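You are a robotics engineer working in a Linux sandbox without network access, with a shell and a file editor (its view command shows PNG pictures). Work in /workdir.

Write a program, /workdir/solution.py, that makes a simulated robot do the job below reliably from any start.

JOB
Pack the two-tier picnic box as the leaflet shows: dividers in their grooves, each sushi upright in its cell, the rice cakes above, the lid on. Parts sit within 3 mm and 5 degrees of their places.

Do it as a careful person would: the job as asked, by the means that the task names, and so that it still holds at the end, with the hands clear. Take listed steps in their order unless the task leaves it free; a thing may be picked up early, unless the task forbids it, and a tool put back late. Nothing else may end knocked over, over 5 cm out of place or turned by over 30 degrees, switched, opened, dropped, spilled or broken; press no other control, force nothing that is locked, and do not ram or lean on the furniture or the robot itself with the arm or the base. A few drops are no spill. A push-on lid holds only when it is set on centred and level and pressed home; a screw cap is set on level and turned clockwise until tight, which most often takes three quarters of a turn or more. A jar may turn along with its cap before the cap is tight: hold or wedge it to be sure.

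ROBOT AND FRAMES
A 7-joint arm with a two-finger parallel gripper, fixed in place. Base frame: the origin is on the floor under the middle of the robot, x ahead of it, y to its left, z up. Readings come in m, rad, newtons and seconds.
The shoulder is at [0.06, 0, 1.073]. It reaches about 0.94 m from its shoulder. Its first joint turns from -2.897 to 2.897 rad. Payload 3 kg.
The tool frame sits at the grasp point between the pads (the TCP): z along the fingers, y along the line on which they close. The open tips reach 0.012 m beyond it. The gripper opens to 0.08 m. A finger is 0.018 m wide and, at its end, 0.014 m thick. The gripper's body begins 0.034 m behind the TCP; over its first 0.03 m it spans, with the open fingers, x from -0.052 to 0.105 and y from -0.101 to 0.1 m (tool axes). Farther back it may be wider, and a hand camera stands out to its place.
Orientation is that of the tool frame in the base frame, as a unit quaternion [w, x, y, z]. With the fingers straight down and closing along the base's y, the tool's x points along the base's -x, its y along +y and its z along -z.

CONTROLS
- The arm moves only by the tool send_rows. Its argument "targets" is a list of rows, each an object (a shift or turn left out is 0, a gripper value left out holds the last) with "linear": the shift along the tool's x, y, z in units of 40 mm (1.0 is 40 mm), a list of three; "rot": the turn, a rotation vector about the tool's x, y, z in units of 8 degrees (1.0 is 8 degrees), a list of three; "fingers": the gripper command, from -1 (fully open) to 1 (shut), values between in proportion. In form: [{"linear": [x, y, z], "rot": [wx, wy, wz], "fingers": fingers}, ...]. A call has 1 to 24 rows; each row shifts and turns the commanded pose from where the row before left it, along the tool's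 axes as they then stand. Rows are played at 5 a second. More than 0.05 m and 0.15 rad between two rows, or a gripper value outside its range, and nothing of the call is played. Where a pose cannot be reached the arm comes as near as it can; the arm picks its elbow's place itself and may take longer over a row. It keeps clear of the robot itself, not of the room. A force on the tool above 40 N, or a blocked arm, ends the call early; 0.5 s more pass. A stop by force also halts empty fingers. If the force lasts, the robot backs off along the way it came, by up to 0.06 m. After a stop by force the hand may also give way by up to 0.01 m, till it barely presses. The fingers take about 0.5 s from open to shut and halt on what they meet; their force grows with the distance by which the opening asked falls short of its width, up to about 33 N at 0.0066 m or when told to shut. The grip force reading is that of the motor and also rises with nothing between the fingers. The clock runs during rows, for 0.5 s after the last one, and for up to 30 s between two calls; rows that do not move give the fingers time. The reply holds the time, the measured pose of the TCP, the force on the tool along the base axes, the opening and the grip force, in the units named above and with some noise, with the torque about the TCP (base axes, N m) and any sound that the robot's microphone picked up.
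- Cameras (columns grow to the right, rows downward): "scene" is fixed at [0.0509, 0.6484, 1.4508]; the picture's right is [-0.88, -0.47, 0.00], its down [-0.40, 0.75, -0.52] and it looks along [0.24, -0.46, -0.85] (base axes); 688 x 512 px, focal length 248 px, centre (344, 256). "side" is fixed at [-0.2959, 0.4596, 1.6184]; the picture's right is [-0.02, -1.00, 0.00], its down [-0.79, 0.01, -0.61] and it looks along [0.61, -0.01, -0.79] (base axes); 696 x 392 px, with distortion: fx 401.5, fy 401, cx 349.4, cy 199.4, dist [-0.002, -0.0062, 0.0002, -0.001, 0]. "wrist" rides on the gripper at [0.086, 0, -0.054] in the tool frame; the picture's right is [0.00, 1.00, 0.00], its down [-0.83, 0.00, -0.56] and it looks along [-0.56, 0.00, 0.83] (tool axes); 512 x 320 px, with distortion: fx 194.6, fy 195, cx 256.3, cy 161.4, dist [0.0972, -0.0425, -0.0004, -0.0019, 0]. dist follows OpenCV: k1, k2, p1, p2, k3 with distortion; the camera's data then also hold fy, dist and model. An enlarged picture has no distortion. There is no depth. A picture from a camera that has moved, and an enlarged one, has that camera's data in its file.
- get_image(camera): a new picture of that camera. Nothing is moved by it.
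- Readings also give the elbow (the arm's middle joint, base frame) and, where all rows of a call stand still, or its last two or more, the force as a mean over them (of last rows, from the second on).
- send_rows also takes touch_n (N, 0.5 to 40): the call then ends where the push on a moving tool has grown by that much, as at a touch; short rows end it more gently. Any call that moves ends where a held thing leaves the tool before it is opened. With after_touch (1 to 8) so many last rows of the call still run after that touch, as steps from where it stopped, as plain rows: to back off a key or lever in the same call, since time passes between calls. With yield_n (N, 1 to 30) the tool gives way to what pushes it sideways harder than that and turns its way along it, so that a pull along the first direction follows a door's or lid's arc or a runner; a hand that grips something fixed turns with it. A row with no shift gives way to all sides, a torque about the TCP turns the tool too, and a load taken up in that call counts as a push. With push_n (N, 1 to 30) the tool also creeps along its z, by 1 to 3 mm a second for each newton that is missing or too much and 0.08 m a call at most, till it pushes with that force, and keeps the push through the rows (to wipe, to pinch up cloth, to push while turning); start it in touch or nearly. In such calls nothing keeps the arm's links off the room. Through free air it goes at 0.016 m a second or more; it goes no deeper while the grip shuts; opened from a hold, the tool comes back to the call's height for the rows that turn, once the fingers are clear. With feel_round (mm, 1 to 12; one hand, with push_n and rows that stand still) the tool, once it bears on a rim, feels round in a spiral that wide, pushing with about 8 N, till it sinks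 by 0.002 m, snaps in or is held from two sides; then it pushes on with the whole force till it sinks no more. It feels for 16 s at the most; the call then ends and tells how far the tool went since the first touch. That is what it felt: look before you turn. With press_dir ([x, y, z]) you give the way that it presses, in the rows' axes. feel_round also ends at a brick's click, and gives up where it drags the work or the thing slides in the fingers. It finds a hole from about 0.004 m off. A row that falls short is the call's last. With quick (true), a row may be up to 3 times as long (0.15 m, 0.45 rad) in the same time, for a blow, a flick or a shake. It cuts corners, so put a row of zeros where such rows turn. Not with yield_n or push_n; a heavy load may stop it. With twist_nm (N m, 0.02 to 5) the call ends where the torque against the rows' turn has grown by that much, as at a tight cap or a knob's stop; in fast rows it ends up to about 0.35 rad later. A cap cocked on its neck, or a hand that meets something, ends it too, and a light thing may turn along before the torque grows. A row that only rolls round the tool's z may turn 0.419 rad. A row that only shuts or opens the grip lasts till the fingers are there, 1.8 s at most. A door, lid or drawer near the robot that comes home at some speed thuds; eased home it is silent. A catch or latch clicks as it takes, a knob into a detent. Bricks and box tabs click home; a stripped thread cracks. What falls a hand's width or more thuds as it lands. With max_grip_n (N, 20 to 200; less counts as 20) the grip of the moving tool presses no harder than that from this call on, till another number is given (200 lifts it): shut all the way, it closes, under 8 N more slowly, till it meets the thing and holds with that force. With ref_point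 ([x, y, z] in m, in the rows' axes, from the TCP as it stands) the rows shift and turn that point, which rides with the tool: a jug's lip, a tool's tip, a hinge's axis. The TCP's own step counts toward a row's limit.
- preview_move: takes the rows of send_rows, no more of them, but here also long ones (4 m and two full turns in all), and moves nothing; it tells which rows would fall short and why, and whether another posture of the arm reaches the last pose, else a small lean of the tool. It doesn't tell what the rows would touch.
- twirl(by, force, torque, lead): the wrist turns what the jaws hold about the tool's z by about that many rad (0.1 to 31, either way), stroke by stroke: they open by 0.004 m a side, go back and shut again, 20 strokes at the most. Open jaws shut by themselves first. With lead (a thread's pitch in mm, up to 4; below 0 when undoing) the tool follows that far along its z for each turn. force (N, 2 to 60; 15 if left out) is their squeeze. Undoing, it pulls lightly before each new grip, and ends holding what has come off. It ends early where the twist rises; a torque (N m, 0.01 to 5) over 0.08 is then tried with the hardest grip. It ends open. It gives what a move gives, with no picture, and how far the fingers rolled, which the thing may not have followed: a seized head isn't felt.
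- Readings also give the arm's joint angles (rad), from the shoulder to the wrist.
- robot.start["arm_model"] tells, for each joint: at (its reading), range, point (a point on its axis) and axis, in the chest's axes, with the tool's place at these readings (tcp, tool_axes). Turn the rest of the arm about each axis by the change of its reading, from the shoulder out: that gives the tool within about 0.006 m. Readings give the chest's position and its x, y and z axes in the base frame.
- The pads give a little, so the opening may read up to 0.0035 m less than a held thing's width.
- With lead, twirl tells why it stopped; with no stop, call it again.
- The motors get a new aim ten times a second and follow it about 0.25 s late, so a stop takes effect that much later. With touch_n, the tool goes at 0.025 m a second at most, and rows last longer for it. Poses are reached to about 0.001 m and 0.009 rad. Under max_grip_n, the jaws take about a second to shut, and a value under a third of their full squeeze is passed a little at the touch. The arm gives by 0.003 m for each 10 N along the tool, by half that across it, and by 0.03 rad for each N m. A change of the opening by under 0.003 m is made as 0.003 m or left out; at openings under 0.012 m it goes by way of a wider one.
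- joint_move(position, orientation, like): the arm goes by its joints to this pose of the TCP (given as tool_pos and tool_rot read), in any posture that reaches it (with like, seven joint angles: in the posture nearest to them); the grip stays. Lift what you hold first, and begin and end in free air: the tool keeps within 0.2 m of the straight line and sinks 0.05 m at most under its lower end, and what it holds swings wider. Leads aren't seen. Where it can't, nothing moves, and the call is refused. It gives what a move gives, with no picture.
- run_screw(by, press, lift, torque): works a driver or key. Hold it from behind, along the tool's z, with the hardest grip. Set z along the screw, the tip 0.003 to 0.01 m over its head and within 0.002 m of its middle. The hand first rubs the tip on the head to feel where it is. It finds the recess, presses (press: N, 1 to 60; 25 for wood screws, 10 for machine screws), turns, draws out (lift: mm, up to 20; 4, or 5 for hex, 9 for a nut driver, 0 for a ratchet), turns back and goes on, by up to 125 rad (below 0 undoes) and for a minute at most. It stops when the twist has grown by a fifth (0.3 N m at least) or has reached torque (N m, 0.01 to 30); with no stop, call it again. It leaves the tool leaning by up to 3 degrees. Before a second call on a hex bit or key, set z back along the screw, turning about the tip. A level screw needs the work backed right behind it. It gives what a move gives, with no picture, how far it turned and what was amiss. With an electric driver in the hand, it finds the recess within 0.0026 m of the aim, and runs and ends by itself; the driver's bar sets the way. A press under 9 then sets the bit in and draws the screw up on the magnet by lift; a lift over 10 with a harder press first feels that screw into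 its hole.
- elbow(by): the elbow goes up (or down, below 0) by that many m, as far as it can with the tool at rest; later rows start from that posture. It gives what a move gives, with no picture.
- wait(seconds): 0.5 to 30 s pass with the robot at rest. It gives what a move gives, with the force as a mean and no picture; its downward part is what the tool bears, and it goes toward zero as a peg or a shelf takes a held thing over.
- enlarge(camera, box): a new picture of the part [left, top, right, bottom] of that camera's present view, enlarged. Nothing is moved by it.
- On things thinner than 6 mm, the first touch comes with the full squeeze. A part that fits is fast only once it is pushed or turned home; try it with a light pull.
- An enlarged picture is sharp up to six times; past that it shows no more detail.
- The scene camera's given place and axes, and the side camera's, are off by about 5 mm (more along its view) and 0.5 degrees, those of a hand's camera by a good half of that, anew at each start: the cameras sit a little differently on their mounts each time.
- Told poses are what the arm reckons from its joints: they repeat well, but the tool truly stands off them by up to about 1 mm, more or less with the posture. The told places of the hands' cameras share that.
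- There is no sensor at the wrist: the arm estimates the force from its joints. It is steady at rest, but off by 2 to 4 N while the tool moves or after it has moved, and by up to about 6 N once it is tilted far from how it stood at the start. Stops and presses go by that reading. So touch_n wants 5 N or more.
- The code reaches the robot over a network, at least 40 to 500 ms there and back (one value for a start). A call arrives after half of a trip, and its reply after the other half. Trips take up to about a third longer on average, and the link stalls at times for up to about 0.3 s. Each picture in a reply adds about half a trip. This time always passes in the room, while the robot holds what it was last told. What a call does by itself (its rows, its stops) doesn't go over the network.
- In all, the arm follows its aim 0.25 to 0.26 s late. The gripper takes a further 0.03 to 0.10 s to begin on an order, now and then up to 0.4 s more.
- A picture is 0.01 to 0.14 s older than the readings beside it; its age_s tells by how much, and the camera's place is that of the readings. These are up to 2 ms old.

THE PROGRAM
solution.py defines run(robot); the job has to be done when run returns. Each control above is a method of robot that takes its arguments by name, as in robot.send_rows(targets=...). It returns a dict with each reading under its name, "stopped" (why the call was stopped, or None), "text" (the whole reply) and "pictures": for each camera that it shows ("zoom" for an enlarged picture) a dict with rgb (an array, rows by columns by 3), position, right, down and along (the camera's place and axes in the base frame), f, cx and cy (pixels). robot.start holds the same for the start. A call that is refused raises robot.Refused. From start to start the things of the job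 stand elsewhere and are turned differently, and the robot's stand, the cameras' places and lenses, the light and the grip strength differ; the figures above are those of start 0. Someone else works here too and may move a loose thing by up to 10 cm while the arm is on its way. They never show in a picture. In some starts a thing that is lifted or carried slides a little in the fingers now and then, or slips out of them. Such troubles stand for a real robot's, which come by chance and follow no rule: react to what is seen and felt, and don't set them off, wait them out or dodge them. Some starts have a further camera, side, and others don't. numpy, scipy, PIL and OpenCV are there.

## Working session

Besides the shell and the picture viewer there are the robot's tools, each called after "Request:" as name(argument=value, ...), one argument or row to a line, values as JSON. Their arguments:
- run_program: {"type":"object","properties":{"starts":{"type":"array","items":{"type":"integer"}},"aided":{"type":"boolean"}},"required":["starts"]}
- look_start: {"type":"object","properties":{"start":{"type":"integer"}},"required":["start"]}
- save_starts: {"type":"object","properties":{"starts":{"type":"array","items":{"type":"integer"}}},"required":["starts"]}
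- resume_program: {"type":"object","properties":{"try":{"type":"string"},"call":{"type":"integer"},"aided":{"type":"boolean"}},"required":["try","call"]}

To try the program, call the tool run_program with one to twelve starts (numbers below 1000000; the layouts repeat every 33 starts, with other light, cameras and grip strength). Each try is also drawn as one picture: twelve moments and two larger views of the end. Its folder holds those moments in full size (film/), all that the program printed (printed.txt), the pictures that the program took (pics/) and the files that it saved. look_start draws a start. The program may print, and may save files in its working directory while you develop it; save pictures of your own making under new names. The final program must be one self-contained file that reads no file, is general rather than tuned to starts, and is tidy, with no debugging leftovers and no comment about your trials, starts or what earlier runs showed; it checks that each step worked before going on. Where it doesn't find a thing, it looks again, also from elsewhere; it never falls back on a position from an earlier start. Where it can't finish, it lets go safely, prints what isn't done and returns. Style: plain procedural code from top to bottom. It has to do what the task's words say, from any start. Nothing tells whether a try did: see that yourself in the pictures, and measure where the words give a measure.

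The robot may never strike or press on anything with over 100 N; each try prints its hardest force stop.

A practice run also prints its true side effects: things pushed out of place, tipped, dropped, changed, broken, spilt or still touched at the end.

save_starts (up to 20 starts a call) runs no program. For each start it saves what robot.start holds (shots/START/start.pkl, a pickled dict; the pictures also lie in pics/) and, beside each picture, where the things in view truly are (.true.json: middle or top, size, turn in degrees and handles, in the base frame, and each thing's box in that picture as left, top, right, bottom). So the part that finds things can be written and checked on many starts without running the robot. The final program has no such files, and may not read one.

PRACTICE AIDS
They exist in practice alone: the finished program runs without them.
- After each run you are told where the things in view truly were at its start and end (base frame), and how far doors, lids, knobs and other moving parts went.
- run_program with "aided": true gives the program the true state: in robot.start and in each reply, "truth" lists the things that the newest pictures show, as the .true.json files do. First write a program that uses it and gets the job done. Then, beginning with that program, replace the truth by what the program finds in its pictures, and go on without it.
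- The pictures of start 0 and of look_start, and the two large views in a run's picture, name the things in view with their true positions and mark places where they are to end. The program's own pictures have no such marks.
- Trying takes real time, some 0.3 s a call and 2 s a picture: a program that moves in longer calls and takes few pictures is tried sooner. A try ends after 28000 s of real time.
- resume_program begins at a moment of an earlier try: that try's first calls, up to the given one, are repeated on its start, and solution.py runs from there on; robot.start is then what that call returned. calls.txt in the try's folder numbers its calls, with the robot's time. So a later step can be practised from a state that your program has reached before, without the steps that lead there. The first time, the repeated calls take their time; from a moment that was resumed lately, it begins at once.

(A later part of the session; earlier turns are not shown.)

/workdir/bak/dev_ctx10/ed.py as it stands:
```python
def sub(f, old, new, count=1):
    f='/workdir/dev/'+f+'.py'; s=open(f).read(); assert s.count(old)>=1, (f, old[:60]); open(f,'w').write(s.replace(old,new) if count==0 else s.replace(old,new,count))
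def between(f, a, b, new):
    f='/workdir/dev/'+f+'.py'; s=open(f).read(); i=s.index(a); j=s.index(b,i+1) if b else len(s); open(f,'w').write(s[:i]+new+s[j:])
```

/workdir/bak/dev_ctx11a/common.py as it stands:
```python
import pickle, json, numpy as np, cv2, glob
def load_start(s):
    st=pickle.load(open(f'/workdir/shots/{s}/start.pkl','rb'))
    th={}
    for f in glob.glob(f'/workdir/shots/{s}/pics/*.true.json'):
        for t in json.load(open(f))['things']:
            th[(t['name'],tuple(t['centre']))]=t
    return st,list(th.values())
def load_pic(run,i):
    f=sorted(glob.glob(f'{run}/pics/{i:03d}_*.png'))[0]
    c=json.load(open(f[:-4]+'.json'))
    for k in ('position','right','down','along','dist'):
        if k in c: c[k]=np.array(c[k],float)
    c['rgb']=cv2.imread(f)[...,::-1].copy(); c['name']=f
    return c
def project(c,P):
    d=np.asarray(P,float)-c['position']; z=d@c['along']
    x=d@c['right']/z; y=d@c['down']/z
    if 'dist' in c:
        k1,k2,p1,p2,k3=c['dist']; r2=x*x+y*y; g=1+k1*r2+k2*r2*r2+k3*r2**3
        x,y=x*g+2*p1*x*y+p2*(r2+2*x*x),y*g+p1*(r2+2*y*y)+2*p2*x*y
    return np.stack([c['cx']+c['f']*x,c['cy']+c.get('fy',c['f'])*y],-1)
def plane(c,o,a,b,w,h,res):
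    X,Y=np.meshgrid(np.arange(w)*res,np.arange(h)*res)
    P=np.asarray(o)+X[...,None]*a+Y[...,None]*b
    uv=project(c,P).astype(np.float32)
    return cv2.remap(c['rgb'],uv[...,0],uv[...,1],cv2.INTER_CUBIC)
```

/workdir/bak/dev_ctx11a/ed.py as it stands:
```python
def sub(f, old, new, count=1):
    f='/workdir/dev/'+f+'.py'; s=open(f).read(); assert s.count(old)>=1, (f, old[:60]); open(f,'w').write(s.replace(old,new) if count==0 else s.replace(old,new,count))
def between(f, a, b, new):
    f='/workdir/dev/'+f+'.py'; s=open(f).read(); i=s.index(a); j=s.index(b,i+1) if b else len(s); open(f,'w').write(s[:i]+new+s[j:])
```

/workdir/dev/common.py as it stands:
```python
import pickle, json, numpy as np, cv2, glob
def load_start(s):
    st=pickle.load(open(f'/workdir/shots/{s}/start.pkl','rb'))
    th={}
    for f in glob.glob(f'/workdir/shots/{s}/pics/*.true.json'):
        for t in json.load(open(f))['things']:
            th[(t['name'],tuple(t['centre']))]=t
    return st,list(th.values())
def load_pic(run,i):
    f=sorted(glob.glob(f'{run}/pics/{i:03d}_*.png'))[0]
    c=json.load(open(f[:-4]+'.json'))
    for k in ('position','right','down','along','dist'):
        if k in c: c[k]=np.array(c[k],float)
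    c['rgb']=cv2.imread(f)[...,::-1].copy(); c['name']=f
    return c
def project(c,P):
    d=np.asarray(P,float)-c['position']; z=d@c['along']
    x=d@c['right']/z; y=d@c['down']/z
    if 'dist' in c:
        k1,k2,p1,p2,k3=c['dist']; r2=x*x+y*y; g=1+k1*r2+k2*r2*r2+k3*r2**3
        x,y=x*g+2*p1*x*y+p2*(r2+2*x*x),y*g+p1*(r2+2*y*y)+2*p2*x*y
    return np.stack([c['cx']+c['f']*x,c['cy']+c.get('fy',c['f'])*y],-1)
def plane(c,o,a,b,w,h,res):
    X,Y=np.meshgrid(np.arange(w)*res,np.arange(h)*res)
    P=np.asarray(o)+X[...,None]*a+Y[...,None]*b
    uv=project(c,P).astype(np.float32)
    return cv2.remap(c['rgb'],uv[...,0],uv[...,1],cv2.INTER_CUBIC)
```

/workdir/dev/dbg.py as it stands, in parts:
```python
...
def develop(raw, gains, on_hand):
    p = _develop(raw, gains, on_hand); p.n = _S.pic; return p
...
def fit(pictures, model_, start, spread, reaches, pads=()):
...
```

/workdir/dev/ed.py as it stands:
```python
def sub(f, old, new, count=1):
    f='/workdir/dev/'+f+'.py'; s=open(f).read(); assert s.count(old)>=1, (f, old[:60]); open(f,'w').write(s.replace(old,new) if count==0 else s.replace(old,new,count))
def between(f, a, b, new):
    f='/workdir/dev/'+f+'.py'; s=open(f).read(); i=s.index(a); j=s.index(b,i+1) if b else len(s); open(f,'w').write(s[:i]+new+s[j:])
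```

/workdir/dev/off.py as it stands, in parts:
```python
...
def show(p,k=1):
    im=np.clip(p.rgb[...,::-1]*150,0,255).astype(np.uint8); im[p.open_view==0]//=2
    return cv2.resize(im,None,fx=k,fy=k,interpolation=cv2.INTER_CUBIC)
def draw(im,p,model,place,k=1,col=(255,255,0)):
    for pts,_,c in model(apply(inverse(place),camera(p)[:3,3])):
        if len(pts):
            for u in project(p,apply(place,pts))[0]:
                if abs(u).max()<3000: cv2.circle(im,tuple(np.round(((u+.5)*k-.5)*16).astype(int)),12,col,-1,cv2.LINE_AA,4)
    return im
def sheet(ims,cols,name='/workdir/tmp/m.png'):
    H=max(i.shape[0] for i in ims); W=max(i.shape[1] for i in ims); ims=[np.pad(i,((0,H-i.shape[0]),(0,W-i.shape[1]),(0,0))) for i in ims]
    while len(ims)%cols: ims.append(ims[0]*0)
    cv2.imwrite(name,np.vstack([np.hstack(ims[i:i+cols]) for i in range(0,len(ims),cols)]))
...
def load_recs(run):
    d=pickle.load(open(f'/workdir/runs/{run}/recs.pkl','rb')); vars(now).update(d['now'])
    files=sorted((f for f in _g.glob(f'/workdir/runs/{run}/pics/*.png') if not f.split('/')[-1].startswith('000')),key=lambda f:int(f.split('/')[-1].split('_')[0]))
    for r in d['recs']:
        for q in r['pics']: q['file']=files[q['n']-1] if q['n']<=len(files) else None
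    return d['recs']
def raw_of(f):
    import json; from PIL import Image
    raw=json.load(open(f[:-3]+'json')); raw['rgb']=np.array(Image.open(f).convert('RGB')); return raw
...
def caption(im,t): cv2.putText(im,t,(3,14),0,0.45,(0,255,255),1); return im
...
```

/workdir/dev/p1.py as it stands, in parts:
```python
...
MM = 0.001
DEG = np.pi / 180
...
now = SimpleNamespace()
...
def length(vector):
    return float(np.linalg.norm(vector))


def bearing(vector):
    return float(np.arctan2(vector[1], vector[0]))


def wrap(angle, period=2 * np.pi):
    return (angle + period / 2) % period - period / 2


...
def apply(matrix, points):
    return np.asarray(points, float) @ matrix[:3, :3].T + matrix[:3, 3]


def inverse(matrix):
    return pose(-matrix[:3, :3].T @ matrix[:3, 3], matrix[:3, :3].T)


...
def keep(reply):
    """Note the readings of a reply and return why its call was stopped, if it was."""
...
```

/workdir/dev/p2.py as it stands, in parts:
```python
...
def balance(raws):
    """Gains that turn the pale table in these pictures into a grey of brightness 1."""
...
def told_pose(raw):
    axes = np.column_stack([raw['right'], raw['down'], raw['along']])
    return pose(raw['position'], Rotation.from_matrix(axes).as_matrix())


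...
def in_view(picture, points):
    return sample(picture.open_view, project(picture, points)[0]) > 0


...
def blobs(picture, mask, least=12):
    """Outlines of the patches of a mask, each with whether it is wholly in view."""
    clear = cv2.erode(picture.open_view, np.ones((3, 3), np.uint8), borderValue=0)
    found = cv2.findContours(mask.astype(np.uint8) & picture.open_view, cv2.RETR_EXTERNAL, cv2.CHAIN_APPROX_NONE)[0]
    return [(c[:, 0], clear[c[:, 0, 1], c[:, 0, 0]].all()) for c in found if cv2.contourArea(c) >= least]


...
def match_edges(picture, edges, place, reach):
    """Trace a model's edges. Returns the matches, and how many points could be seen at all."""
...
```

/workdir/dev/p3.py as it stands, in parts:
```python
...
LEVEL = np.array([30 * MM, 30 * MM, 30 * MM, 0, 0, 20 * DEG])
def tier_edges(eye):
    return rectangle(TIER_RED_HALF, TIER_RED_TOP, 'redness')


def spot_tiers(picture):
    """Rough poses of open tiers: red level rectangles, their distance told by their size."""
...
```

Request:
run_program(
  starts=[171,146,149,172,173,174,175,176,177,178,179,180],
  aided=true,
)

```text
start 171: the program ran to its end; ended at 1035 s after 709 calls; force stops 0; side effects: none; picture: runs/052_start171/film.png
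truly, at the start (base frame, m): lower tier middle [0.643, 0.528, 0.767], turned 42.0 degrees; upper tier middle [0.778, 0.361, 0.765], turned -137.0 degrees; picnic box lid middle [0.456, 0.679, 0.754], turned -46.0 degrees; long notched divider middle [0.533, 0.392, 0.756], turned -45.0 degrees; long notched divider middle [0.513, 0.372, 0.756], turned -45.0 degrees; short notched divider middle [0.494, 0.352, 0.756], turned -45.0 degrees; short notched divider middle [0.474, 0.332, 0.756], turned -45.0 degrees; plain divider middle [0.454, 0.313, 0.756], turned -45.0 degrees; salmon sushi middle [0.286, 0.64, 0.764], turned -163.0 degrees; salmon sushi middle [0.199, 0.534, 0.754], turned 75.0 degrees; tuna sushi middle [0.349, 0.562, 0.764], turned -109.0 degrees; tuna sushi middle [0.402, 0.465, 0.764], turned 0.0 degrees; egg sushi middle [0.134, 0.652, 0.754], turned 31.0 degrees; egg sushi middle [0.369, 0.812, 0.754], turned -77.0 degrees; cucumber roll middle [0.357, 0.405, 0.759], turned 14.0 degrees; cucumber roll middle [0.253, 0.795, 0.753], turned 109.0 degrees
truly, at the end (base frame, m): lower tier middle [0.62, 0.509, 0.767], turned 33.0 degrees; upper tier middle [0.621, 0.51, 0.814], turned -148.0 degrees; picnic box lid middle [0.621, 0.509, 0.85], turned -148.0 degrees; long notched divider middle [0.606, 0.531, 0.762], turned 32.0 degrees; long notched divider middle [0.634, 0.487, 0.762], turned 33.0 degrees; short notched divider middle [0.595, 0.494, 0.762], turned -57.0 degrees; short notched divider middle [0.646, 0.525, 0.762], turned -57.0 degrees; plain divider middle [0.621, 0.51, 0.809], turned -58.0 degrees; salmon sushi middle [0.542, 0.521, 0.764], turned 166.0 degrees; tuna sushi middle [0.597, 0.433, 0.764], turned -37.0 degrees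; tuna sushi middle [0.643, 0.584, 0.764], turned -88.0 degrees; egg sushi middle [0.649, 0.466, 0.764], turned -89.0 degrees; egg sushi middle [0.593, 0.553, 0.764], turned -9.0 degrees; cucumber roll middle [0.67, 0.541, 0.763], turned -158.0 degrees; cucumber roll middle [0.57, 0.477, 0.763], turned 77.0 degrees; plum roll middle [0.62, 0.509, 0.763], turned -167.0 degrees

start 146: the program ran to its end; ended at 983 s after 678 calls; force stops 0; side effects: none; picture: runs/052_start146/film.png
truly, at the start (base frame, m): lower tier middle [0.664, 0.482, 0.767], turned -62.0 degrees; upper tier middle [0.883, 0.285, 0.765], turned 130.0 degrees; picnic box lid middle [0.422, 0.748, 0.754], turned -49.0 degrees; long notched divider middle [0.533, 0.392, 0.756], turned -45.0 degrees; long notched divider middle [0.513, 0.372, 0.756], turned -45.0 degrees; short notched divider middle [0.494, 0.352, 0.756], turned -45.0 degrees; short notched divider middle [0.474, 0.332, 0.756], turned -45.0 degrees; plain divider middle [0.454, 0.313, 0.756], turned -45.0 degrees; salmon sushi middle [0.147, 0.63, 0.754], turned -137.0 degrees; salmon sushi middle [0.302, 0.603, 0.764], turned -63.0 degrees; tuna sushi middle [0.332, 0.39, 0.754], turned -40.0 degrees; tuna sushi middle [0.237, 0.464, 0.754], turned -104.0 degrees; egg sushi middle [0.436, 0.481, 0.764], turned -70.0 degrees; egg sushi middle [0.541, 0.624, 0.754], turned -19.0 degrees; cucumber roll middle [0.17, 0.698, 0.753], turned 1.0 degrees; cucumber roll middle [0.449, 0.566, 0.753], turned 133.0 degrees
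truly, at the end (base frame, m): lower tier middle [0.64, 0.462, 0.767], turned -62.0 degrees; upper tier middle [0.64, 0.462, 0.814], turned 118.0 degrees; picnic box lid middle [0.639, 0.462, 0.85], turned -62.0 degrees; long notched divider middle [0.617, 0.45, 0.762], turned -62.0 degrees; long notched divider middle [0.663, 0.474, 0.762], turned -62.0 degrees; short notched divider middle [0.654, 0.435, 0.762], turned 28.0 degrees; short notched divider middle [0.626, 0.488, 0.762], turned 28.0 degrees; plain divider middle [0.64, 0.462, 0.809], turned 28.0 degrees; salmon sushi middle [0.658, 0.539, 0.764], turned 116.0 degrees; salmon sushi middle [0.622, 0.385, 0.764], turned 7.0 degrees; tuna sushi middle [0.566, 0.49, 0.764], turned -78.0 degrees; tuna sushi middle [0.714, 0.434, 0.764], turned 139.0 degrees; egg sushi middle [0.686, 0.486, 0.764], turned -20.0 degrees; egg sushi middle [0.594, 0.437, 0.764], turned -69.0 degrees; cucumber roll middle [0.668, 0.409, 0.763], turned -44.0 degrees; cucumber roll middle [0.612, 0.515, 0.763], turned -172.0 degrees
Trying again: the green piece is not where it was.

start 149: the program ran to its end; ended at 1089 s after 683 calls; force stops 0; side effects: none; picture: runs/052_start149/film.png
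truly, at the start (base frame, m): lower tier middle [0.775, -0.15, 0.767], turned -90.0 degrees; upper tier middle [0.799, -0.414, 0.765], turned -86.0 degrees; picnic box lid middle [0.79, 0.1, 0.754], turned -92.0 degrees; long notched divider middle [0.654, -0.15, 0.756], turned -90.0 degrees; long notched divider middle [0.626, -0.15, 0.756], turned -90.0 degrees; short notched divider middle [0.598, -0.15, 0.756], turned -90.0 degrees; short notched divider middle [0.57, -0.15, 0.756], turned -90.0 degrees; plain divider middle [0.542, -0.15, 0.756], turned -90.0 degrees; salmon sushi middle [0.513, 0.035, 0.754], turned -62.0 degrees; salmon sushi middle [0.496, 0.157, 0.754], turned 139.0 degrees; tuna sushi middle [0.662, 0.158, 0.764], turned -77.0 degrees; tuna sushi middle [0.607, -0.018, 0.764], turned -57.0 degrees; egg sushi middle [0.894, 0.242, 0.754], turned 112.0 degrees; egg sushi middle [0.591, 0.24, 0.764], turned 41.0 degrees; cucumber roll middle [0.578, 0.319, 0.753], turned -106.0 degrees; cucumber roll middle [0.694, 0.301, 0.753], turned -85.0 degrees
truly, at the end (base frame, m): lower tier middle [0.775, -0.15, 0.767], turned -90.0 degrees; upper tier middle [0.776, -0.149, 0.814], turned -90.0 degrees; picnic box lid middle [0.776, -0.15, 0.85], turned -90.0 degrees; long notched divider middle [0.75, -0.151, 0.762], turned -90.0 degrees; long notched divider middle [0.801, -0.151, 0.762], turned -90.0 degrees; short notched divider middle [0.776, -0.18, 0.762], turned 0.0 degrees; short notched divider middle [0.775, -0.12, 0.762], turned -180.0 degrees; plain divider middle [0.777, -0.15, 0.809], turned 0.0 degrees; salmon sushi middle [0.723, -0.211, 0.764], turned -4.0 degrees; salmon sushi middle [0.827, -0.09, 0.764], turned 165.0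 degrees; tuna sushi middle [0.827, -0.21, 0.764], turned -104.0 degrees; tuna sushi middle [0.724, -0.09, 0.764], turned -47.0 degrees; egg sushi middle [0.723, -0.15, 0.764], turned -42.0 degrees; egg sushi middle [0.827, -0.151, 0.764], turned -78.0 degrees; cucumber roll middle [0.775, -0.09, 0.763], turned -145.0 degrees; cucumber roll middle [0.775, -0.21, 0.763], turned -129.0 degrees
Trying again: the views of a tier do not agree.

start 172: the program ran to its end; ended at 1151 s after 684 calls; force stops 0; side effects: none; picture: runs/052_start172/film.png
truly, at the start (base frame, m): lower tier middle [0.654, 0.442, 0.767], turned -45.0 degrees; upper tier middle [0.82, 0.311, 0.765], turned -136.0 degrees; picnic box lid middle [0.484, 0.636, 0.754], turned -36.0 degrees; long notched divider middle [0.569, 0.356, 0.756], turned -45.0 degrees; long notched divider middle [0.549, 0.337, 0.756], turned -45.0 degrees; short notched divider middle [0.529, 0.317, 0.756], turned -45.0 degrees; short notched divider middle [0.509, 0.297, 0.756], turned -45.0 degrees; plain divider middle [0.489, 0.277, 0.756], turned -45.0 degrees; salmon sushi middle [0.385, 0.34, 0.754], turned 30.0 degrees; salmon sushi middle [0.45, 0.44, 0.764], turned 137.0 degrees; tuna sushi middle [0.334, 0.576, 0.764], turned -54.0 degrees; tuna sushi middle [0.26, 0.462, 0.754], turned -111.0 degrees; egg sushi middle [0.281, 0.624, 0.764], turned 103.0 degrees; egg sushi middle [0.225, 0.647, 0.754], turned -136.0 degrees; cucumber roll middle [0.377, 0.762, 0.753], turned -94.0 degrees; cucumber roll middle [0.304, 0.746, 0.753], turned 0.0 degrees
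truly, at the end (base frame, m): lower tier middle [0.654, 0.442, 0.767], turned -45.0 degrees; upper tier middle [0.655, 0.442, 0.814], turned -45.0 degrees; picnic box lid middle [0.655, 0.442, 0.85], turned -45.0 degrees; long notched divider middle [0.636, 0.424, 0.762], turned -45.0 degrees; long notched divider middle [0.673, 0.46, 0.762], turned -45.0 degrees; short notched divider middle [0.676, 0.421, 0.762], turned 45.0 degrees; short notched divider middle [0.633, 0.463, 0.762], turned 45.0 degrees; plain divider middle [0.655, 0.443, 0.809], turned 45.0 degrees; salmon sushi middle [0.648, 0.521, 0.764], turned 80.0 degrees; salmon sushi middle [0.659, 0.363, 0.764], turned -108.0 degrees; tuna sushi middle [0.734, 0.435, 0.764], turned -96.0 degrees; tuna sushi middle [0.575, 0.448, 0.764], turned -116.0 degrees; egg sushi middle [0.691, 0.479, 0.764], turned 98.0 degrees; egg sushi middle [0.617, 0.405, 0.764], turned -177.0 degrees; cucumber roll middle [0.697, 0.4, 0.763], turned -167.0 degrees; cucumber roll middle [0.612, 0.484, 0.763], turned -72.0 degrees

start 173: the program ran to its end; ended at 1197 s after 722 calls; force stops 0; side effects: none; picture: runs/052_start173/film.png
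truly, at the start (base frame, m): lower tier middle [0.689, 0.407, 0.767], turned -45.0 degrees; upper tier middle [0.908, 0.241, 0.765], turned 147.0 degrees; picnic box lid middle [0.569, 0.59, 0.754], turned 48.0 degrees; long notched divider middle [0.604, 0.321, 0.756], turned -45.0 degrees; long notched divider middle [0.584, 0.301, 0.756], turned -45.0 degrees; short notched divider middle [0.564, 0.281, 0.756], turned -45.0 degrees; short notched divider middle [0.544, 0.262, 0.756], turned -45.0 degrees; plain divider middle [0.525, 0.242, 0.756], turned -45.0 degrees; salmon sushi middle [0.514, 0.751, 0.754], turned 93.0 degrees; salmon sushi middle [0.386, 0.557, 0.764], turned -159.0 degrees; tuna sushi middle [0.215, 0.583, 0.754], turned 6.0 degrees; tuna sushi middle [0.482, 0.377, 0.764], turned 49.0 degrees; egg sushi middle [0.514, 0.424, 0.764], turned -165.0 degrees; egg sushi middle [0.413, 0.414, 0.764], turned 25.0 degrees; cucumber roll middle [0.399, 0.327, 0.753], turned 61.0 degrees; cucumber roll middle [0.302, 0.571, 0.763], turned -76.0 degrees
truly, at the end (base frame, m): lower tier middle [0.69, 0.406, 0.767], turned -45.0 degrees; upper tier middle [0.691, 0.406, 0.814], turned 135.0 degrees; picnic box lid middle [0.691, 0.405, 0.85], turned -45.0 degrees; long notched divider middle [0.671, 0.388, 0.762], turned -45.0 degrees; long notched divider middle [0.708, 0.425, 0.762], turned -45.0 degrees; short notched divider middle [0.711, 0.385, 0.762], turned 45.0 degrees; short notched divider middle [0.668, 0.427, 0.762], turned 45.0 degrees; plain divider middle [0.691, 0.406, 0.809], turned 45.0 degrees; salmon sushi middle [0.695, 0.326, 0.764], turned 135.0 degrees; salmon sushi middle [0.684, 0.485, 0.764], turned -81.0 degrees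; tuna sushi middle [0.77, 0.399, 0.764], turned -35.0 degrees; tuna sushi middle [0.611, 0.412, 0.764], turned 112.0 degrees; egg sushi middle [0.652, 0.37, 0.764], turned -102.0 degrees; egg sushi middle [0.726, 0.442, 0.764], turned 68.0 degrees; cucumber roll middle [0.648, 0.448, 0.763], turned 42.0 degrees; cucumber roll middle [0.731, 0.363, 0.763], turned -114.0 degrees
Trying again: the cucumber piece is not where it was.
Trying again: the cucumber piece is not where it was.

start 174: the program ran to its end; ended at 1143 s after 684 calls; force stops 0; side effects: none; picture: runs/052_start174/film.png
truly, at the start (base frame, m): lower tier middle [0.583, 0.3, 0.767], turned -45.0 degrees; upper tier middle [0.793, 0.154, 0.765], turned -44.0 degrees; picnic box lid middle [0.417, 0.488, 0.754], turned -47.0 degrees; long notched divider middle [0.498, 0.215, 0.756], turned -45.0 degrees; long notched divider middle [0.478, 0.195, 0.756], turned -45.0 degrees; short notched divider middle [0.458, 0.175, 0.756], turned -45.0 degrees; short notched divider middle [0.438, 0.155, 0.756], turned -45.0 degrees; plain divider middle [0.419, 0.136, 0.756], turned -45.0 degrees; salmon sushi middle [0.307, 0.598, 0.754], turned 50.0 degrees; salmon sushi middle [0.144, 0.537, 0.754], turned -29.0 degrees; tuna sushi middle [0.388, 0.33, 0.764], turned -78.0 degrees; tuna sushi middle [0.204, 0.318, 0.754], turned 44.0 degrees; egg sushi middle [0.248, 0.481, 0.764], turned -165.0 degrees; egg sushi middle [0.286, 0.229, 0.754], turned -164.0 degrees; cucumber roll middle [0.3, 0.416, 0.763], turned 30.0 degrees; cucumber roll middle [0.134, 0.38, 0.753], turned 104.0 degrees
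truly, at the end (base frame, m): lower tier middle [0.584, 0.301, 0.767], turned -45.0 degrees; upper tier middle [0.585, 0.301, 0.814], turned -45.0 degrees; picnic box lid middle [0.585, 0.301, 0.85], turned -45.0 degrees; long notched divider middle [0.566, 0.283, 0.762], turned -45.0 degrees; long notched divider middle [0.602, 0.32, 0.762], turned -45.0 degrees; short notched divider middle [0.605, 0.28, 0.762], turned 45.0 degrees; short notched divider middle [0.563, 0.322, 0.762], turned 45.0 degrees; plain divider middle [0.585, 0.301, 0.809], turned 45.0 degrees; salmon sushi middle [0.589, 0.221, 0.764], turned 148.0 degrees; salmon sushi middle [0.579, 0.378, 0.764], turned 174.0 degrees; tuna sushi middle [0.664, 0.296, 0.764], turned -103.0 degrees; tuna sushi middle [0.505, 0.306, 0.764], turned 19.0 degrees; egg sushi middle [0.547, 0.265, 0.764], turned 10.0 degrees; egg sushi middle [0.621, 0.338, 0.764], turned 179.0 degrees; cucumber roll middle [0.627, 0.258, 0.763], turned -7.0 degrees; cucumber roll middle [0.542, 0.343, 0.763], turned 59.0 degrees
Trying again: the tuna piece is not where it was.

start 175: the program ran to its end; ended at 1100 s after 679 calls; force stops 0; side effects: none; picture: runs/052_start175/film.png
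truly, at the start (base frame, m): lower tier middle [0.587, 0.386, 0.767], turned 134.0 degrees; upper tier middle [0.805, 0.201, 0.765], turned -53.0 degrees; picnic box lid middle [0.417, 0.559, 0.754], turned -47.0 degrees; long notched divider middle [0.498, 0.286, 0.756], turned -45.0 degrees; long notched divider middle [0.478, 0.266, 0.756], turned -45.0 degrees; short notched divider middle [0.458, 0.246, 0.756], turned -45.0 degrees; short notched divider middle [0.438, 0.226, 0.756], turned -45.0 degrees; plain divider middle [0.419, 0.206, 0.756], turned -45.0 degrees; salmon sushi middle [0.385, 0.344, 0.764], turned 50.0 degrees; salmon sushi middle [0.318, 0.686, 0.754], turned 109.0 degrees; tuna sushi middle [0.327, 0.281, 0.754], turned 166.0 degrees; tuna sushi middle [0.072, 0.541, 0.754], turned 116.0 degrees; egg sushi middle [0.379, 0.421, 0.764], turned -59.0 degrees; egg sushi middle [0.161, 0.42, 0.754], turned -110.0 degrees; cucumber roll middle [0.153, 0.571, 0.753], turned 2.0 degrees; cucumber roll middle [0.254, 0.433, 0.763], turned -44.0 degrees
truly, at the end (base frame, m): lower tier middle [0.587, 0.387, 0.767], turned 134.0 degrees; upper tier middle [0.587, 0.388, 0.814], turned -46.0 degrees; picnic box lid middle [0.587, 0.388, 0.85], turned -47.0 degrees; long notched divider middle [0.569, 0.369, 0.762], turned -46.0 degrees; long notched divider middle [0.606, 0.405, 0.762], turned -46.0 degrees; short notched divider middle [0.608, 0.365, 0.762], turned 44.0 degrees; short notched divider middle [0.567, 0.409, 0.762], turned 44.0 degrees; plain divider middle [0.588, 0.388, 0.809], turned 44.0 degrees; salmon sushi middle [0.583, 0.465, 0.764], turned -45.0 degrees; salmon sushi middle [0.591, 0.307, 0.764], turned -158.0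 degrees; tuna sushi middle [0.508, 0.394, 0.764], turned -113.0 degrees; tuna sushi middle [0.667, 0.378, 0.764], turned 58.0 degrees; egg sushi middle [0.548, 0.351, 0.764], turned 131.0 degrees; egg sushi middle [0.625, 0.422, 0.764], turned 91.0 degrees; cucumber roll middle [0.629, 0.343, 0.763], turned -49.0 degrees; cucumber roll middle [0.546, 0.429, 0.763], turned -67.0 degrees
Trying again: the plum piece is not where it was.

start 176: the program ran to its end; ended at 1028 s after 673 calls; force stops 0; side effects: none; picture: runs/052_start176/film.png
truly, at the start (base frame, m): lower tier middle [0.619, 0.477, 0.767], turned -45.0 degrees; upper tier middle [0.818, 0.341, 0.765], turned -42.0 degrees; picnic box lid middle [0.47, 0.676, 0.754], turned -40.0 degrees; long notched divider middle [0.533, 0.392, 0.756], turned -45.0 degrees; long notched divider middle [0.513, 0.372, 0.756], turned -45.0 degrees; short notched divider middle [0.494, 0.352, 0.756], turned -45.0 degrees; short notched divider middle [0.474, 0.332, 0.756], turned -45.0 degrees; plain divider middle [0.454, 0.312, 0.756], turned -45.0 degrees; salmon sushi middle [0.144, 0.755, 0.754], turned 171.0 degrees; salmon sushi middle [0.334, 0.805, 0.754], turned 9.0 degrees; tuna sushi middle [0.129, 0.669, 0.754], turned -156.0 degrees; tuna sushi middle [0.231, 0.494, 0.754], turned -133.0 degrees; egg sushi middle [0.258, 0.679, 0.764], turned 99.0 degrees; egg sushi middle [0.417, 0.465, 0.764], turned -146.0 degrees; cucumber roll middle [0.284, 0.559, 0.763], turned 29.0 degrees; cucumber roll middle [0.269, 0.78, 0.753], turned 116.0 degrees
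truly, at the end (base frame, m): lower tier middle [0.62, 0.478, 0.767], turned -45.0 degrees; upper tier middle [0.619, 0.478, 0.814], turned -45.0 degrees; picnic box lid middle [0.619, 0.478, 0.85], turned -44.0 degrees; long notched divider middle [0.601, 0.459, 0.762], turned -45.0 degrees; long notched divider middle [0.637, 0.496, 0.762], turned -45.0 degrees; short notched divider middle [0.64, 0.457, 0.762], turned -135.0 degrees; short notched divider middle [0.598, 0.499, 0.762], turned -135.0 degrees; plain divider middle [0.62, 0.479, 0.809], turned -135.0 degrees; salmon sushi middle [0.613, 0.556, 0.764], turned -114.0 degrees; salmon sushi middle [0.625, 0.398, 0.764], turned -152.0 degrees; tuna sushi middle [0.699, 0.472, 0.764], turned 163.0 degrees; tuna sushi middle [0.54, 0.483, 0.764], turned -138.0 degrees; egg sushi middle [0.583, 0.44, 0.764], turned -25.0 degrees; egg sushi middle [0.656, 0.514, 0.764], turned -132.0 degrees; cucumber roll middle [0.577, 0.519, 0.763], turned -56.0 degrees; cucumber roll middle [0.661, 0.435, 0.763], turned 47.0 degrees

start 177: the program ran to its end; ended at 999 s after 691 calls; force stops 0; side effects: none; picture: runs/052_start177/film.png
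truly, at the start (base frame, m): lower tier middle [0.649, 0.415, 0.767], turned -128.0 degrees; upper tier middle [0.853, 0.231, 0.765], turned -25.0 degrees; picnic box lid middle [0.425, 0.629, 0.754], turned 40.0 degrees; long notched divider middle [0.533, 0.321, 0.756], turned -45.0 degrees; long notched divider middle [0.513, 0.301, 0.756], turned -45.0 degrees; short notched divider middle [0.494, 0.281, 0.756], turned -45.0 degrees; short notched divider middle [0.474, 0.262, 0.756], turned -45.0 degrees; plain divider middle [0.454, 0.242, 0.756], turned -45.0 degrees; salmon sushi middle [0.189, 0.579, 0.758], turned 43.0 degrees; salmon sushi middle [0.171, 0.484, 0.754], turned 117.0 degrees; tuna sushi middle [0.15, 0.616, 0.754], turned 165.0 degrees; tuna sushi middle [0.533, 0.519, 0.754], turned -54.0 degrees; egg sushi middle [0.349, 0.762, 0.754], turned -165.0 degrees; egg sushi middle [0.367, 0.346, 0.764], turned -170.0 degrees; cucumber roll middle [0.332, 0.416, 0.763], turned -101.0 degrees; cucumber roll middle [0.256, 0.46, 0.763], turned 84.0 degrees
truly, at the end (base frame, m): lower tier middle [0.65, 0.416, 0.767], turned -128.0 degrees; upper tier middle [0.65, 0.416, 0.814], turned 52.0 degrees; picnic box lid middle [0.651, 0.416, 0.85], turned 52.0 degrees; long notched divider middle [0.63, 0.432, 0.762], turned 52.0 degrees; long notched divider middle [0.67, 0.4, 0.762], turned 52.0 degrees; short notched divider middle [0.632, 0.392, 0.762], turned -38.0 degrees; short notched divider middle [0.669, 0.44, 0.762], turned -38.0 degrees; plain divider middle [0.65, 0.416, 0.809], turned -38.0 degrees; salmon sushi middle [0.571, 0.4, 0.764], turned 30.0 degrees; salmon sushi middle [0.727, 0.431, 0.764], turned 113.0 degrees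; tuna sushi middle [0.646, 0.495, 0.764], turned 169.0 degrees; tuna sushi middle [0.654, 0.336, 0.764], turned 82.0 degrees; egg sushi middle [0.608, 0.448, 0.764], turned 111.0 degrees; egg sushi middle [0.691, 0.384, 0.764], turned 174.0 degrees; cucumber roll middle [0.613, 0.368, 0.763], turned 151.0 degrees; cucumber roll middle [0.687, 0.463, 0.763], turned 99.0 degrees

start 178: the program ran to its end; ended at 1233 s after 682 calls; force stops 0; side effects: none; picture: runs/052_start178/film.png
truly, at the start (base frame, m): lower tier middle [0.619, 0.336, 0.767], turned -45.0 degrees; upper tier middle [0.821, 0.166, 0.765], turned -44.0 degrees; picnic box lid middle [0.453, 0.523, 0.754], turned -47.0 degrees; long notched divider middle [0.533, 0.25, 0.756], turned -45.0 degrees; long notched divider middle [0.513, 0.231, 0.756], turned -45.0 degrees; short notched divider middle [0.494, 0.211, 0.756], turned -45.0 degrees; short notched divider middle [0.474, 0.191, 0.756], turned -45.0 degrees; plain divider middle [0.454, 0.171, 0.756], turned -45.0 degrees; salmon sushi middle [0.234, 0.638, 0.754], turned 150.0 degrees; salmon sushi middle [0.388, 0.397, 0.764], turned -165.0 degrees; tuna sushi middle [0.238, 0.37, 0.754], turned -125.0 degrees; tuna sushi middle [0.36, 0.326, 0.764], turned -88.0 degrees; egg sushi middle [0.41, 0.716, 0.754], turned -7.0 degrees; egg sushi middle [0.173, 0.584, 0.754], turned -149.0 degrees; cucumber roll middle [0.294, 0.502, 0.763], turned 65.0 degrees; cucumber roll middle [0.349, 0.238, 0.753], turned 178.0 degrees
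truly, at the end (base frame, m): lower tier middle [0.619, 0.336, 0.767], turned -45.0 degrees; upper tier middle [0.619, 0.337, 0.814], turned -45.0 degrees; picnic box lid middle [0.62, 0.337, 0.85], turned -45.0 degrees; long notched divider middle [0.601, 0.318, 0.762], turned -45.0 degrees; long notched divider middle [0.638, 0.354, 0.762], turned -45.0 degrees; short notched divider middle [0.641, 0.315, 0.762], turned 45.0 degrees; short notched divider middle [0.599, 0.357, 0.762], turned 45.0 degrees; plain divider middle [0.62, 0.337, 0.809], turned 45.0 degrees; salmon sushi middle [0.624, 0.256, 0.764], turned -123.0 degrees; salmon sushi middle [0.614, 0.416, 0.764], turned -100.0 degrees; tuna sushi middle [0.54, 0.342, 0.764], turned -159.0 degrees; tuna sushi middle [0.699, 0.33, 0.764], turned -97.0 degrees; egg sushi middle [0.583, 0.298, 0.764], turned 177.0 degrees; egg sushi middle [0.657, 0.372, 0.764], turned 18.0 degrees; cucumber roll middle [0.662, 0.294, 0.763], turned 27.0 degrees; cucumber roll middle [0.577, 0.378, 0.763], turned 171.0 degrees

start 179: the program ran to its end; ended at 1045 s after 682 calls; force stops 0; side effects: none; picture: runs/052_start179/film.png
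truly, at the start (base frame, m): lower tier middle [0.664, 0.482, 0.767], turned -62.0 degrees; upper tier middle [0.883, 0.285, 0.765], turned 130.0 degrees; picnic box lid middle [0.423, 0.748, 0.754], turned -49.0 degrees; long notched divider middle [0.533, 0.392, 0.756], turned -45.0 degrees; long notched divider middle [0.513, 0.372, 0.756], turned -45.0 degrees; short notched divider middle [0.494, 0.352, 0.756], turned -45.0 degrees; short notched divider middle [0.474, 0.332, 0.756], turned -45.0 degrees; plain divider middle [0.454, 0.312, 0.756], turned -45.0 degrees; salmon sushi middle [0.147, 0.63, 0.754], turned -137.0 degrees; salmon sushi middle [0.302, 0.603, 0.764], turned -63.0 degrees; tuna sushi middle [0.332, 0.39, 0.754], turned -40.0 degrees; tuna sushi middle [0.238, 0.464, 0.754], turned -104.0 degrees; egg sushi middle [0.436, 0.481, 0.764], turned -70.0 degrees; egg sushi middle [0.541, 0.624, 0.754], turned -19.0 degrees; cucumber roll middle [0.17, 0.698, 0.753], turned 1.0 degrees; cucumber roll middle [0.449, 0.566, 0.753], turned 133.0 degrees
truly, at the end (base frame, m): lower tier middle [0.64, 0.462, 0.767], turned -62.0 degrees; upper tier middle [0.64, 0.462, 0.814], turned 118.0 degrees; picnic box lid middle [0.639, 0.462, 0.85], turned -63.0 degrees; long notched divider middle [0.617, 0.45, 0.762], turned -62.0 degrees; long notched divider middle [0.663, 0.474, 0.762], turned -62.0 degrees; short notched divider middle [0.654, 0.436, 0.762], turned 28.0 degrees; short notched divider middle [0.626, 0.488, 0.762], turned 28.0 degrees; plain divider middle [0.64, 0.461, 0.809], turned 28.0 degrees; salmon sushi middle [0.658, 0.538, 0.764], turned -99.0 degrees; salmon sushi middle [0.622, 0.386, 0.764], turned 7.0 degrees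; tuna sushi middle [0.566, 0.49, 0.764], turned -78.0 degrees; tuna sushi middle [0.714, 0.434, 0.764], turned 22.0 degrees; egg sushi middle [0.686, 0.486, 0.764], turned -16.0 degrees; egg sushi middle [0.594, 0.437, 0.764], turned -5.0 degrees; cucumber roll middle [0.669, 0.41, 0.763], turned -45.0 degrees; cucumber roll middle [0.613, 0.515, 0.763], turned -173.0 degrees

start 180: the program ran to its end; ended at 1006 s after 676 calls; force stops 0; side effects: none; picture: runs/052_start180/film.png
truly, at the start (base frame, m): lower tier middle [0.69, 0.336, 0.767], turned -45.0 degrees; upper tier middle [0.913, 0.162, 0.765], turned -39.0 degrees; picnic box lid middle [0.539, 0.541, 0.754], turned -138.0 degrees; long notched divider middle [0.605, 0.249, 0.756], turned -45.0 degrees; long notched divider middle [0.584, 0.23, 0.756], turned -45.0 degrees; short notched divider middle [0.564, 0.211, 0.756], turned -45.0 degrees; short notched divider middle [0.545, 0.191, 0.756], turned -45.0 degrees; plain divider middle [0.525, 0.171, 0.756], turned -45.0 degrees; salmon sushi middle [0.443, 0.414, 0.764], turned -172.0 degrees; salmon sushi middle [0.335, 0.589, 0.754], turned 105.0 degrees; tuna sushi middle [0.446, 0.328, 0.764], turned 122.0 degrees; tuna sushi middle [0.62, 0.111, 0.754], turned -43.0 degrees; egg sushi middle [0.262, 0.508, 0.758], turned 6.0 degrees; egg sushi middle [0.335, 0.423, 0.764], turned -62.0 degrees; cucumber roll middle [0.452, 0.643, 0.753], turned -103.0 degrees; cucumber roll middle [0.431, 0.256, 0.758], turned -124.0 degrees
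truly, at the end (base frame, m): lower tier middle [0.69, 0.336, 0.767], turned -45.0 degrees; upper tier middle [0.691, 0.337, 0.814], turned -45.0 degrees; picnic box lid middle [0.692, 0.337, 0.85], turned 135.0 degrees; long notched divider middle [0.672, 0.318, 0.762], turned -45.0 degrees; long notched divider middle [0.709, 0.355, 0.762], turned -45.0 degrees; short notched divider middle [0.712, 0.316, 0.762], turned 45.0 degrees; short notched divider middle [0.67, 0.358, 0.762], turned 45.0 degrees; plain divider middle [0.691, 0.337, 0.809], turned 45.0 degrees; salmon sushi middle [0.685, 0.415, 0.764], turned -105.0 degrees; salmon sushi middle [0.695, 0.257, 0.764], turned 172.0 degrees; tuna sushi middle [0.611, 0.342, 0.764], turned 129.0 degrees; tuna sushi middle [0.77, 0.33, 0.764], turned -29.0 degrees; egg sushi middle [0.654, 0.3, 0.764], turned -11.0 degrees; egg sushi middle [0.727, 0.373, 0.764], turned 172.0 degrees; cucumber roll middle [0.732, 0.294, 0.763], turned -135.0 degrees; cucumber roll middle [0.65, 0.379, 0.763], turned -120.0 degrees
```

```bash
cd /workdir; cp -r dev bak/dev_ctx12a; python3 dev/fin.py runs/052_*; python3 dev/sm.py -q runs/052_* 2>&1 | cut -c1-170 | head -70; grep -n "survey\|calibrate" runs/052_start149/log.txt | cut -c1-200; cat dev/fin.py
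```

```text
146 max 1.0 lon:0.2,0.2 sho:0.5,0.5 tun:0.6,0.6 sal:0.5,0.5 cuc:0.2,0.2 egg:0.4,0.6 upp:0.0 pla:0.0 lid:1.0
149 max 1.4 lon:1.0,1.4 sho:0.0,1.0 tun:1.0,0.0 sal:0.0,1.0 cuc:0.0,0.0 egg:1.0,0.0 upp:1.4 pla:1.4 lid:1.0
171 max 1.6 lon:0.3,0.3 sho:0.9,1.3 tun:1.6,1.0 sal:1.1,1.2 cuc:0.8,0.8 egg:0.9,1.4 upp:1.4 pla:0.0 lid:1.0
172 max 1.6 lon:0.7,0.5 sho:0.3,0.8 tun:0.4,1.6 sal:0.4,0.7 cuc:0.6,0.7 egg:0.3,0.3 upp:1.0 pla:1.0 lid:0.0
173 max 1.6 lon:0.7,0.7 sho:0.8,0.3 tun:0.4,1.6 sal:0.4,1.0 cuc:0.6,1.5 egg:1.1,1.5 upp:1.0 pla:0.0 lid:1.0
174 max 2.3 lon:0.7,0.5 sho:0.3,0.3 tun:0.7,1.0 sal:2.3,1.0 cuc:0.6,0.8 egg:0.3,0.8 upp:1.0 pla:0.0 lid:0.0
175 max 2.2 lon:0.3,0.7 sho:0.9,0.4 tun:0.1,2.2 sal:1.3,0.8 cuc:1.3,0.9 egg:1.3,1.6 upp:1.0 pla:1.0 lid:0.0
176 max 1.8 lon:1.4,0.9 sho:0.8,1.2 tun:1.0,0.4 sal:1.8,1.0 cuc:1.5,1.5 egg:1.1,1.3 upp:1.0 pla:1.4 lid:0.0
177 max 1.3 lon:0.5,0.5 sho:0.6,0.6 tun:0.3,0.7 sal:1.0,1.3 cuc:0.3,0.7 egg:0.0,1.0 upp:0.0 pla:0.0 lid:1.0
178 max 1.5 lon:0.7,0.5 sho:1.2,0.8 tun:0.4,0.9 sal:1.0,1.0 cuc:0.6,0.7 egg:1.5,1.5 upp:1.0 pla:1.0 lid:1.0
179 max 1.4 lon:0.2,0.2 sho:0.5,0.5 tun:0.6,0.6 sal:1.4,1.4 cuc:1.2,1.3 egg:0.4,0.6 upp:0.0 pla:1.0 lid:1.0
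180 max 2.5 lon:0.9,0.5 sho:1.4,1.4 tun:0.4,0.9 sal:0.7,0.7 cuc:2.5,0.6 egg:0.3,1.1 upp:1.4 pla:0.0 lid:1.0
## runs/052_start146
Traceback (most recent call last):
  File "/workdir/dev/sm.py", line 8, in <module>
    for l in open(f'/workdir/runs/{run}/log.txt'):
             ~~~~^^^^^^^^^^^^^^^^^^^^^^^^^^^^^^^^
FileNotFoundError: [Errno 2] No such file or directory: '/workdir/runs/runs/052_start146/log.txt'
1:[  45.8 c23 p11]   fit calibrate upper share 0.99 d[-0.5 -0.3 -7.8] r[-0.   0.   0.3] 
2:[  54.4 c27 p13]   fit survey upper share 0.37 d[-1.1 -0.3  1.7] r[-0.   0.   0.2] ERR[ 15.6  13.6 -22.5] tilt0 dyaw-89.9
3:[  54.4 c27 p13]   survey TROUBLE the views of a tier do not agree
5:[ 101.4 c49 p24]   fit calibrate upper share 0.99 d[0. 0. 0.] r[-0.  0. -0.] 
6:[ 110.0 c53 p26]   fit survey upper share 0.99 d[ 0.  -0.  -0.1] r[0. 0. 0.] ERR[ 0.1 -0.9 -0.2] tilt0 dyaw0.1
22:[ 115.2 c56 p28]  survey -> table 739.8 leaflet 2145 corr [-2.6 -2.8  3. ] [ 0.3 -0.2 -0.1]
# fin.py RUN... : true offsets (mm) of the parts from their places, from the truth last seen
import sys,pickle,numpy as np,glob
CELL=dict(tuna=[(-60,-52),(60,52)],salmon=[(-60,52),(60,-52)],plum=[(0,0)],cucumber=[(-60,0),(60,0)],egg=[(0,52),(0,-52)],pink=[(-45,37),(-45,-37),(45,37),(45,-37)],green=[(45,37),(45,-37),(-45,37),(-45,-37)],long=[(0,26),(0,-26)],short=[(30,0),(-30,0)],plain=[(0,0)],upper=[(0,0)],lid=[(0,0)])
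for run in sys.argv[1:]:
    R=pickle.load(open(f'{run}/recs.pkl','rb'))['recs']; res={}
    for r in R:
        T=r['truth']; low=[t for t in T if 'lower' in t['name']]; up=[t for t in T if 'upper' in t['name']]
        if not low: continue
        for t in T:
            k=next((k for k in CELL if k in t['name']),None)
            if not k: continue
            h=up[0] if k in('plain','pink','green','lid') and up else low[0]
            a=np.radians(h['yaw']); d=(np.array(t['centre'])-h['centre'])*1e3; x,y=d[0]*np.cos(a)+d[1]*np.sin(a),-d[0]*np.sin(a)+d[1]*np.cos(a)
            c=min(CELL[k],key=lambda c:np.hypot(x-c[0],y-c[1])); e=np.hypot(x-c[0],y-c[1])
            if e<12 and d[2]<(52 if k in('upper','lid') else 5): res[k,c]=(e,t['tilt'])
    out={}
    for (k,c),(e,tl) in res.items(): out.setdefault(k,[]).append(f'{e:.1f}'+(f't{tl}' if tl>1 else ''))
    print(run[-3:],'max %.1f'%max(e for e,_ in res.values()),' '.join(k[:3]+':'+','.join(v) for k,v in out.items()))
```

```bash
cd /workdir; cat > tmp/t97.py <<'E'
import sys; sys.path.insert(0,'/workdir/dev')
from off import *
import glob
ims=[]
for run in sorted(glob.glob('/workdir/runs/05[012]_*')):
    run=run.split('/')[-1]
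    R=load_recs(run); r=[r for r in R if r['tag']=='calibrate'][0]; now.gains=r['gains']; now.correction=np.eye(4)
    s=[r for r in R if r['tag']=='survey'][-1]; c=[r for r in R if r['tag']=='calibrate'][-1]
    T=[c['place'],s['place']]
    files=sorted((f for f in glob.glob(f'/workdir/runs/{run}/pics/*.png') if not f.split('/')[-1].startswith('000')),key=lambda f:int(f.split('/')[-1].split('_')[0]))[1:r['pics'][0]['n']-2]
    row=[]
    for f in files:
        raw=raw_of(f); now.tool=told_pose(raw)@inverse(now.mount); now.opening=0.08
        p=develop(raw,now.gains,True)
        for pl in spot_tiers(p):
            k=int(np.argmin([length((pl-t)[:2,3]) for t in T])); d=(pl-T[k])[:3,3]*1e3; dy=wrap(bearing(pl[:3,0])-bearing(T[k][:3,0]),np.pi)/DEG
            vis=[in_view(p,apply(pl,q)).mean() for q,_,_ in tier_edges(None)]
            sh=[fit([p],lambda e:[E],pl,np.zeros(6),[3*MM])[1] for E in tier_edges(None)]
            bad=length(d)>22 or abs(dy)>10
            row.append(f"{'*' if bad else ''}{k}:{length(d):.0f}/{min(np.multiply(vis,sh)):.2f}")
            if bad: ims.append(caption(draw(show(p),p,tier_edges,pl),run))
    print(run,' '.join(row))
sheet(ims,3)
E
python3 tmp/t97.py
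```

```text
050_start105 1:4/0.93 1:3/0.96 1:5/0.91 1:4/0.93 1:3/0.96 0:3/1.00
050_start118 1:9/0.54 0:12/0.69 0:6/0.71
050_start133 1:5/1.00 0:6/0.29 1:5/1.00 0:5/1.00 0:5/0.49
050_start134 1:4/0.37 0:6/0.67 0:3/0.58
050_start135 1:6/0.55 0:7/0.98 0:7/1.00
050_start136 1:6/1.00 1:5/0.97 0:6/1.00 0:5/1.00
050_start137 1:3/0.44 1:2/0.86 0:2/0.93 0:1/0.98
050_start139 1:4/0.42 1:4/0.97 0:3/0.97 0:4/0.97
050_start140 1:4/0.54 0:6/0.95 0:4/0.97
050_start141 1:6/0.97 0:8/0.28 1:9/0.96 0:9/1.00 0:9/0.46
050_start142 1:8/0.66 1:5/0.74 0:6/0.95 0:4/1.00
050_start99 1:7/0.64 0:8/0.00 0:6/0.97 0:3/1.00
051_start143 0:4/1.00 0:3/0.96 0:4/1.00 0:3/0.97 0:5/0.00 1:3/0.97 *0:62/0.00
051_start144 1:3/0.46 0:1/0.96 0:3/1.00
051_start145 1:4/0.97 1:5/0.97 0:3/0.74 1:6/0.95 0:5/0.97
051_start146 1:6/0.97 1:5/0.97 0:6/0.60 1:5/0.87 0:7/0.71
051_start147 1:3/0.41 0:4/0.97 0:2/1.00
051_start148 0:6/1.00 0:6/0.95 0:4/0.97 0:6/0.95 1:6/1.00 *0:58/0.00
051_start149 *1:73/0.08 1:8/0.38 0:9/0.95 0:7/0.98
051_start150 1:5/0.97 1:3/1.00 0:4/0.80 0:3/0.71 1:3/0.92
051_start151 1:4/0.58 0:5/0.87 0:4/0.89
051_start165 1:4/0.31 0:4/0.92 0:5/1.00
051_start168 1:4/0.40 1:6/0.67 0:4/1.00 0:3/1.00
051_start171 0:8/1.00 0:6/0.98 0:3/0.95 0:9/0.82 1:7/0.93
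052_start146 1:7/0.97 1:5/0.97 0:6/0.62 1:5/0.92 0:7/0.76
052_start149 *1:74/0.00 1:9/0.41 0:9/0.95 0:7/1.00
052_start171 0:7/1.00 0:6/0.98 0:3/0.95 0:8/0.91 0:11/0.00 1:7/0.87
052_start172 1:7/0.56 1:4/0.96 0:7/0.92 0:6/0.95
052_start173 0:5/0.51 0:5/0.97 0:3/0.98 0:4/0.93 1:4/0.67
052_start174 1:3/0.85 1:3/0.97 0:3/0.97 0:3/1.00
052_start175 1:8/0.97 0:8/1.00 1:9/0.97 0:9/1.00 0:8/0.54
052_start176 0:1/0.00 0:3/0.97 0:5/0.97 0:4/0.92 0:3/0.00 1:2/0.97
052_start177 0:3/1.00 0:3/0.97 1:5/0.62
052_start178 1:4/0.56 1:2/0.89 0:3/0.97 0:3/1.00
052_start179 1:12/0.95 1:7/0.95 0:11/0.60 1:4/0.87 0:9/0.73
052_start180 1:4/0.44 0:6/0.97 0:4/1.00
```

```bash
cd /workdir; cat > tmp/t98.py <<'E'
import sys; sys.path.insert(0,'/workdir/dev')
from off import *
import glob
row=[]
for f in sorted(glob.glob('/workdir/shots/*/start.pkl'),key=lambda f:int(f.split('/')[-2])):
    st=pickle.load(open(f,'rb')); keep(st); raws=st['pictures']; now.mount=inverse(now.tool)@told_pose(raws['wrist'])
    row.append(f.split('/')[-2]+':'+''.join(str(len(spot_tiers(develop(raw,balance([raw]),n=='wrist')))) for n,raw in raws.items()))
print(' '.join(row))
E
python3 tmp/t98.py
cat > tmp/e1.py <<'E'
import sys; sys.path.insert(0,'/workdir/dev')
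from ed import sub
sub('p3','''            place, share = fit([picture], tier_edges, place, LEVEL, np.array([8, 4, 2]) * MM * max(1, scale / 0.3))
            if share > 0.7:
''','''            reaches = np.array([8, 4, 2]) * MM * max(1, scale / 0.3)
            place, share = fit([picture], tier_edges, place, LEVEL, reaches)
            walls = [match_edges(picture, [wall], place, reaches[-1])[0][0][1] for wall in tier_edges(None)]
            if share > 0.7 and min(map(len, walls)) > 8:
''')
sub('p3','for outline, whole in blobs(picture, mask, 300)','for outline, _ in blobs(picture, mask, 300)')
E
python3 tmp/e1.py; python3 tmp/t98.py; python3 tmp/t97.py | grep -c '\*'; python3 tmp/t97.py | awk '{a=0;b=0; for(i=2;i<=NF;i++){if($i~/^0/)a++; if($i~/^1/)b++}; printf "%s:%d,%d ",substr($1,10),a,b}'
```

```text
0:202 1:202 2:212 3:212 4:212 5:222 6:212 7:111 8:212 9:222 10:210 11:222 12:212 13:220 14:212 15:112 16:222 17:212 18:222 19:212
0:202 1:202 2:212 3:212 4:212 5:222 6:212 7:111 8:212 9:222 10:210 11:222 12:212 13:220 14:212 15:112 16:222 17:212 18:222 19:212
1
105:1,5 118:2,1 133:2,2 134:2,1 135:2,1 136:2,2 137:2,2 139:2,2 140:2,1 141:2,2 142:2,2 99:2,1 143:4,1 144:2,1 145:2,3 146:2,3 147:2,1 148:4,1 149:2,1 150:2,3 151:2,1 165:2,1 168:2,2 171:4,1 146:2,3 149:2,1 171:4,1 172:2,2 173:4,1 174:2,2 175:3,2 176:3,1 177:2,1 178:2,2 179:2,3 180:2,1 
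```

```bash
cd /workdir; python3 dev/sm.py -q $(cd runs; ls -d 052_*) 2>&1 | cut -c1-150 | head -70
```

```text
## 052_start146
c614 p178 green !!c616 green is not where it was;
c646 p188 lid !! END real 1150 cpu 39
## 052_start149
 !!c27 views of a tier do not agree;
c651 p195 lid !! END real 1241 cpu 37
## 052_start171
c676 p200 lid !! END real 1251 cpu 40
## 052_start172
c650 p184 lid !! END real 1265 cpu 35
## 052_start173
c253 p81 salmon restage put_away
c356 p107 cucumber !!c365 cucumber is not where it was;
c365 p111 cucumber !!c367 cucumber is not where it was;
c691 p203 lid !! END real 1321 cpu 40
## 052_start174
c159 p54 tuna POSTURE joint_move [0.3 -0.5 !!c174 tuna is not where it was;
c654 p191 lid !! END real 1330 cpu 41
## 052_start175
c296 p90 plum !!c298 plum is not where it was;
c645 p188 lid !! END real 1262 cpu 42
## 052_start176
c640 p191 lid !! END real 1238 cpu 34
## 052_start177
c246 p76 salmon restage put_away
c659 p190 lid !! END real 1211 cpu 36
## 052_start178
c648 p190 lid !! END real 1362 cpu 38
## 052_start179
c643 p187 lid !! END real 1232 cpu 37
## 052_start180
c88 p32 short square_up
c404 p124 egg restage put_away
c643 p191 lid !! END real 1184 cpu 38
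```

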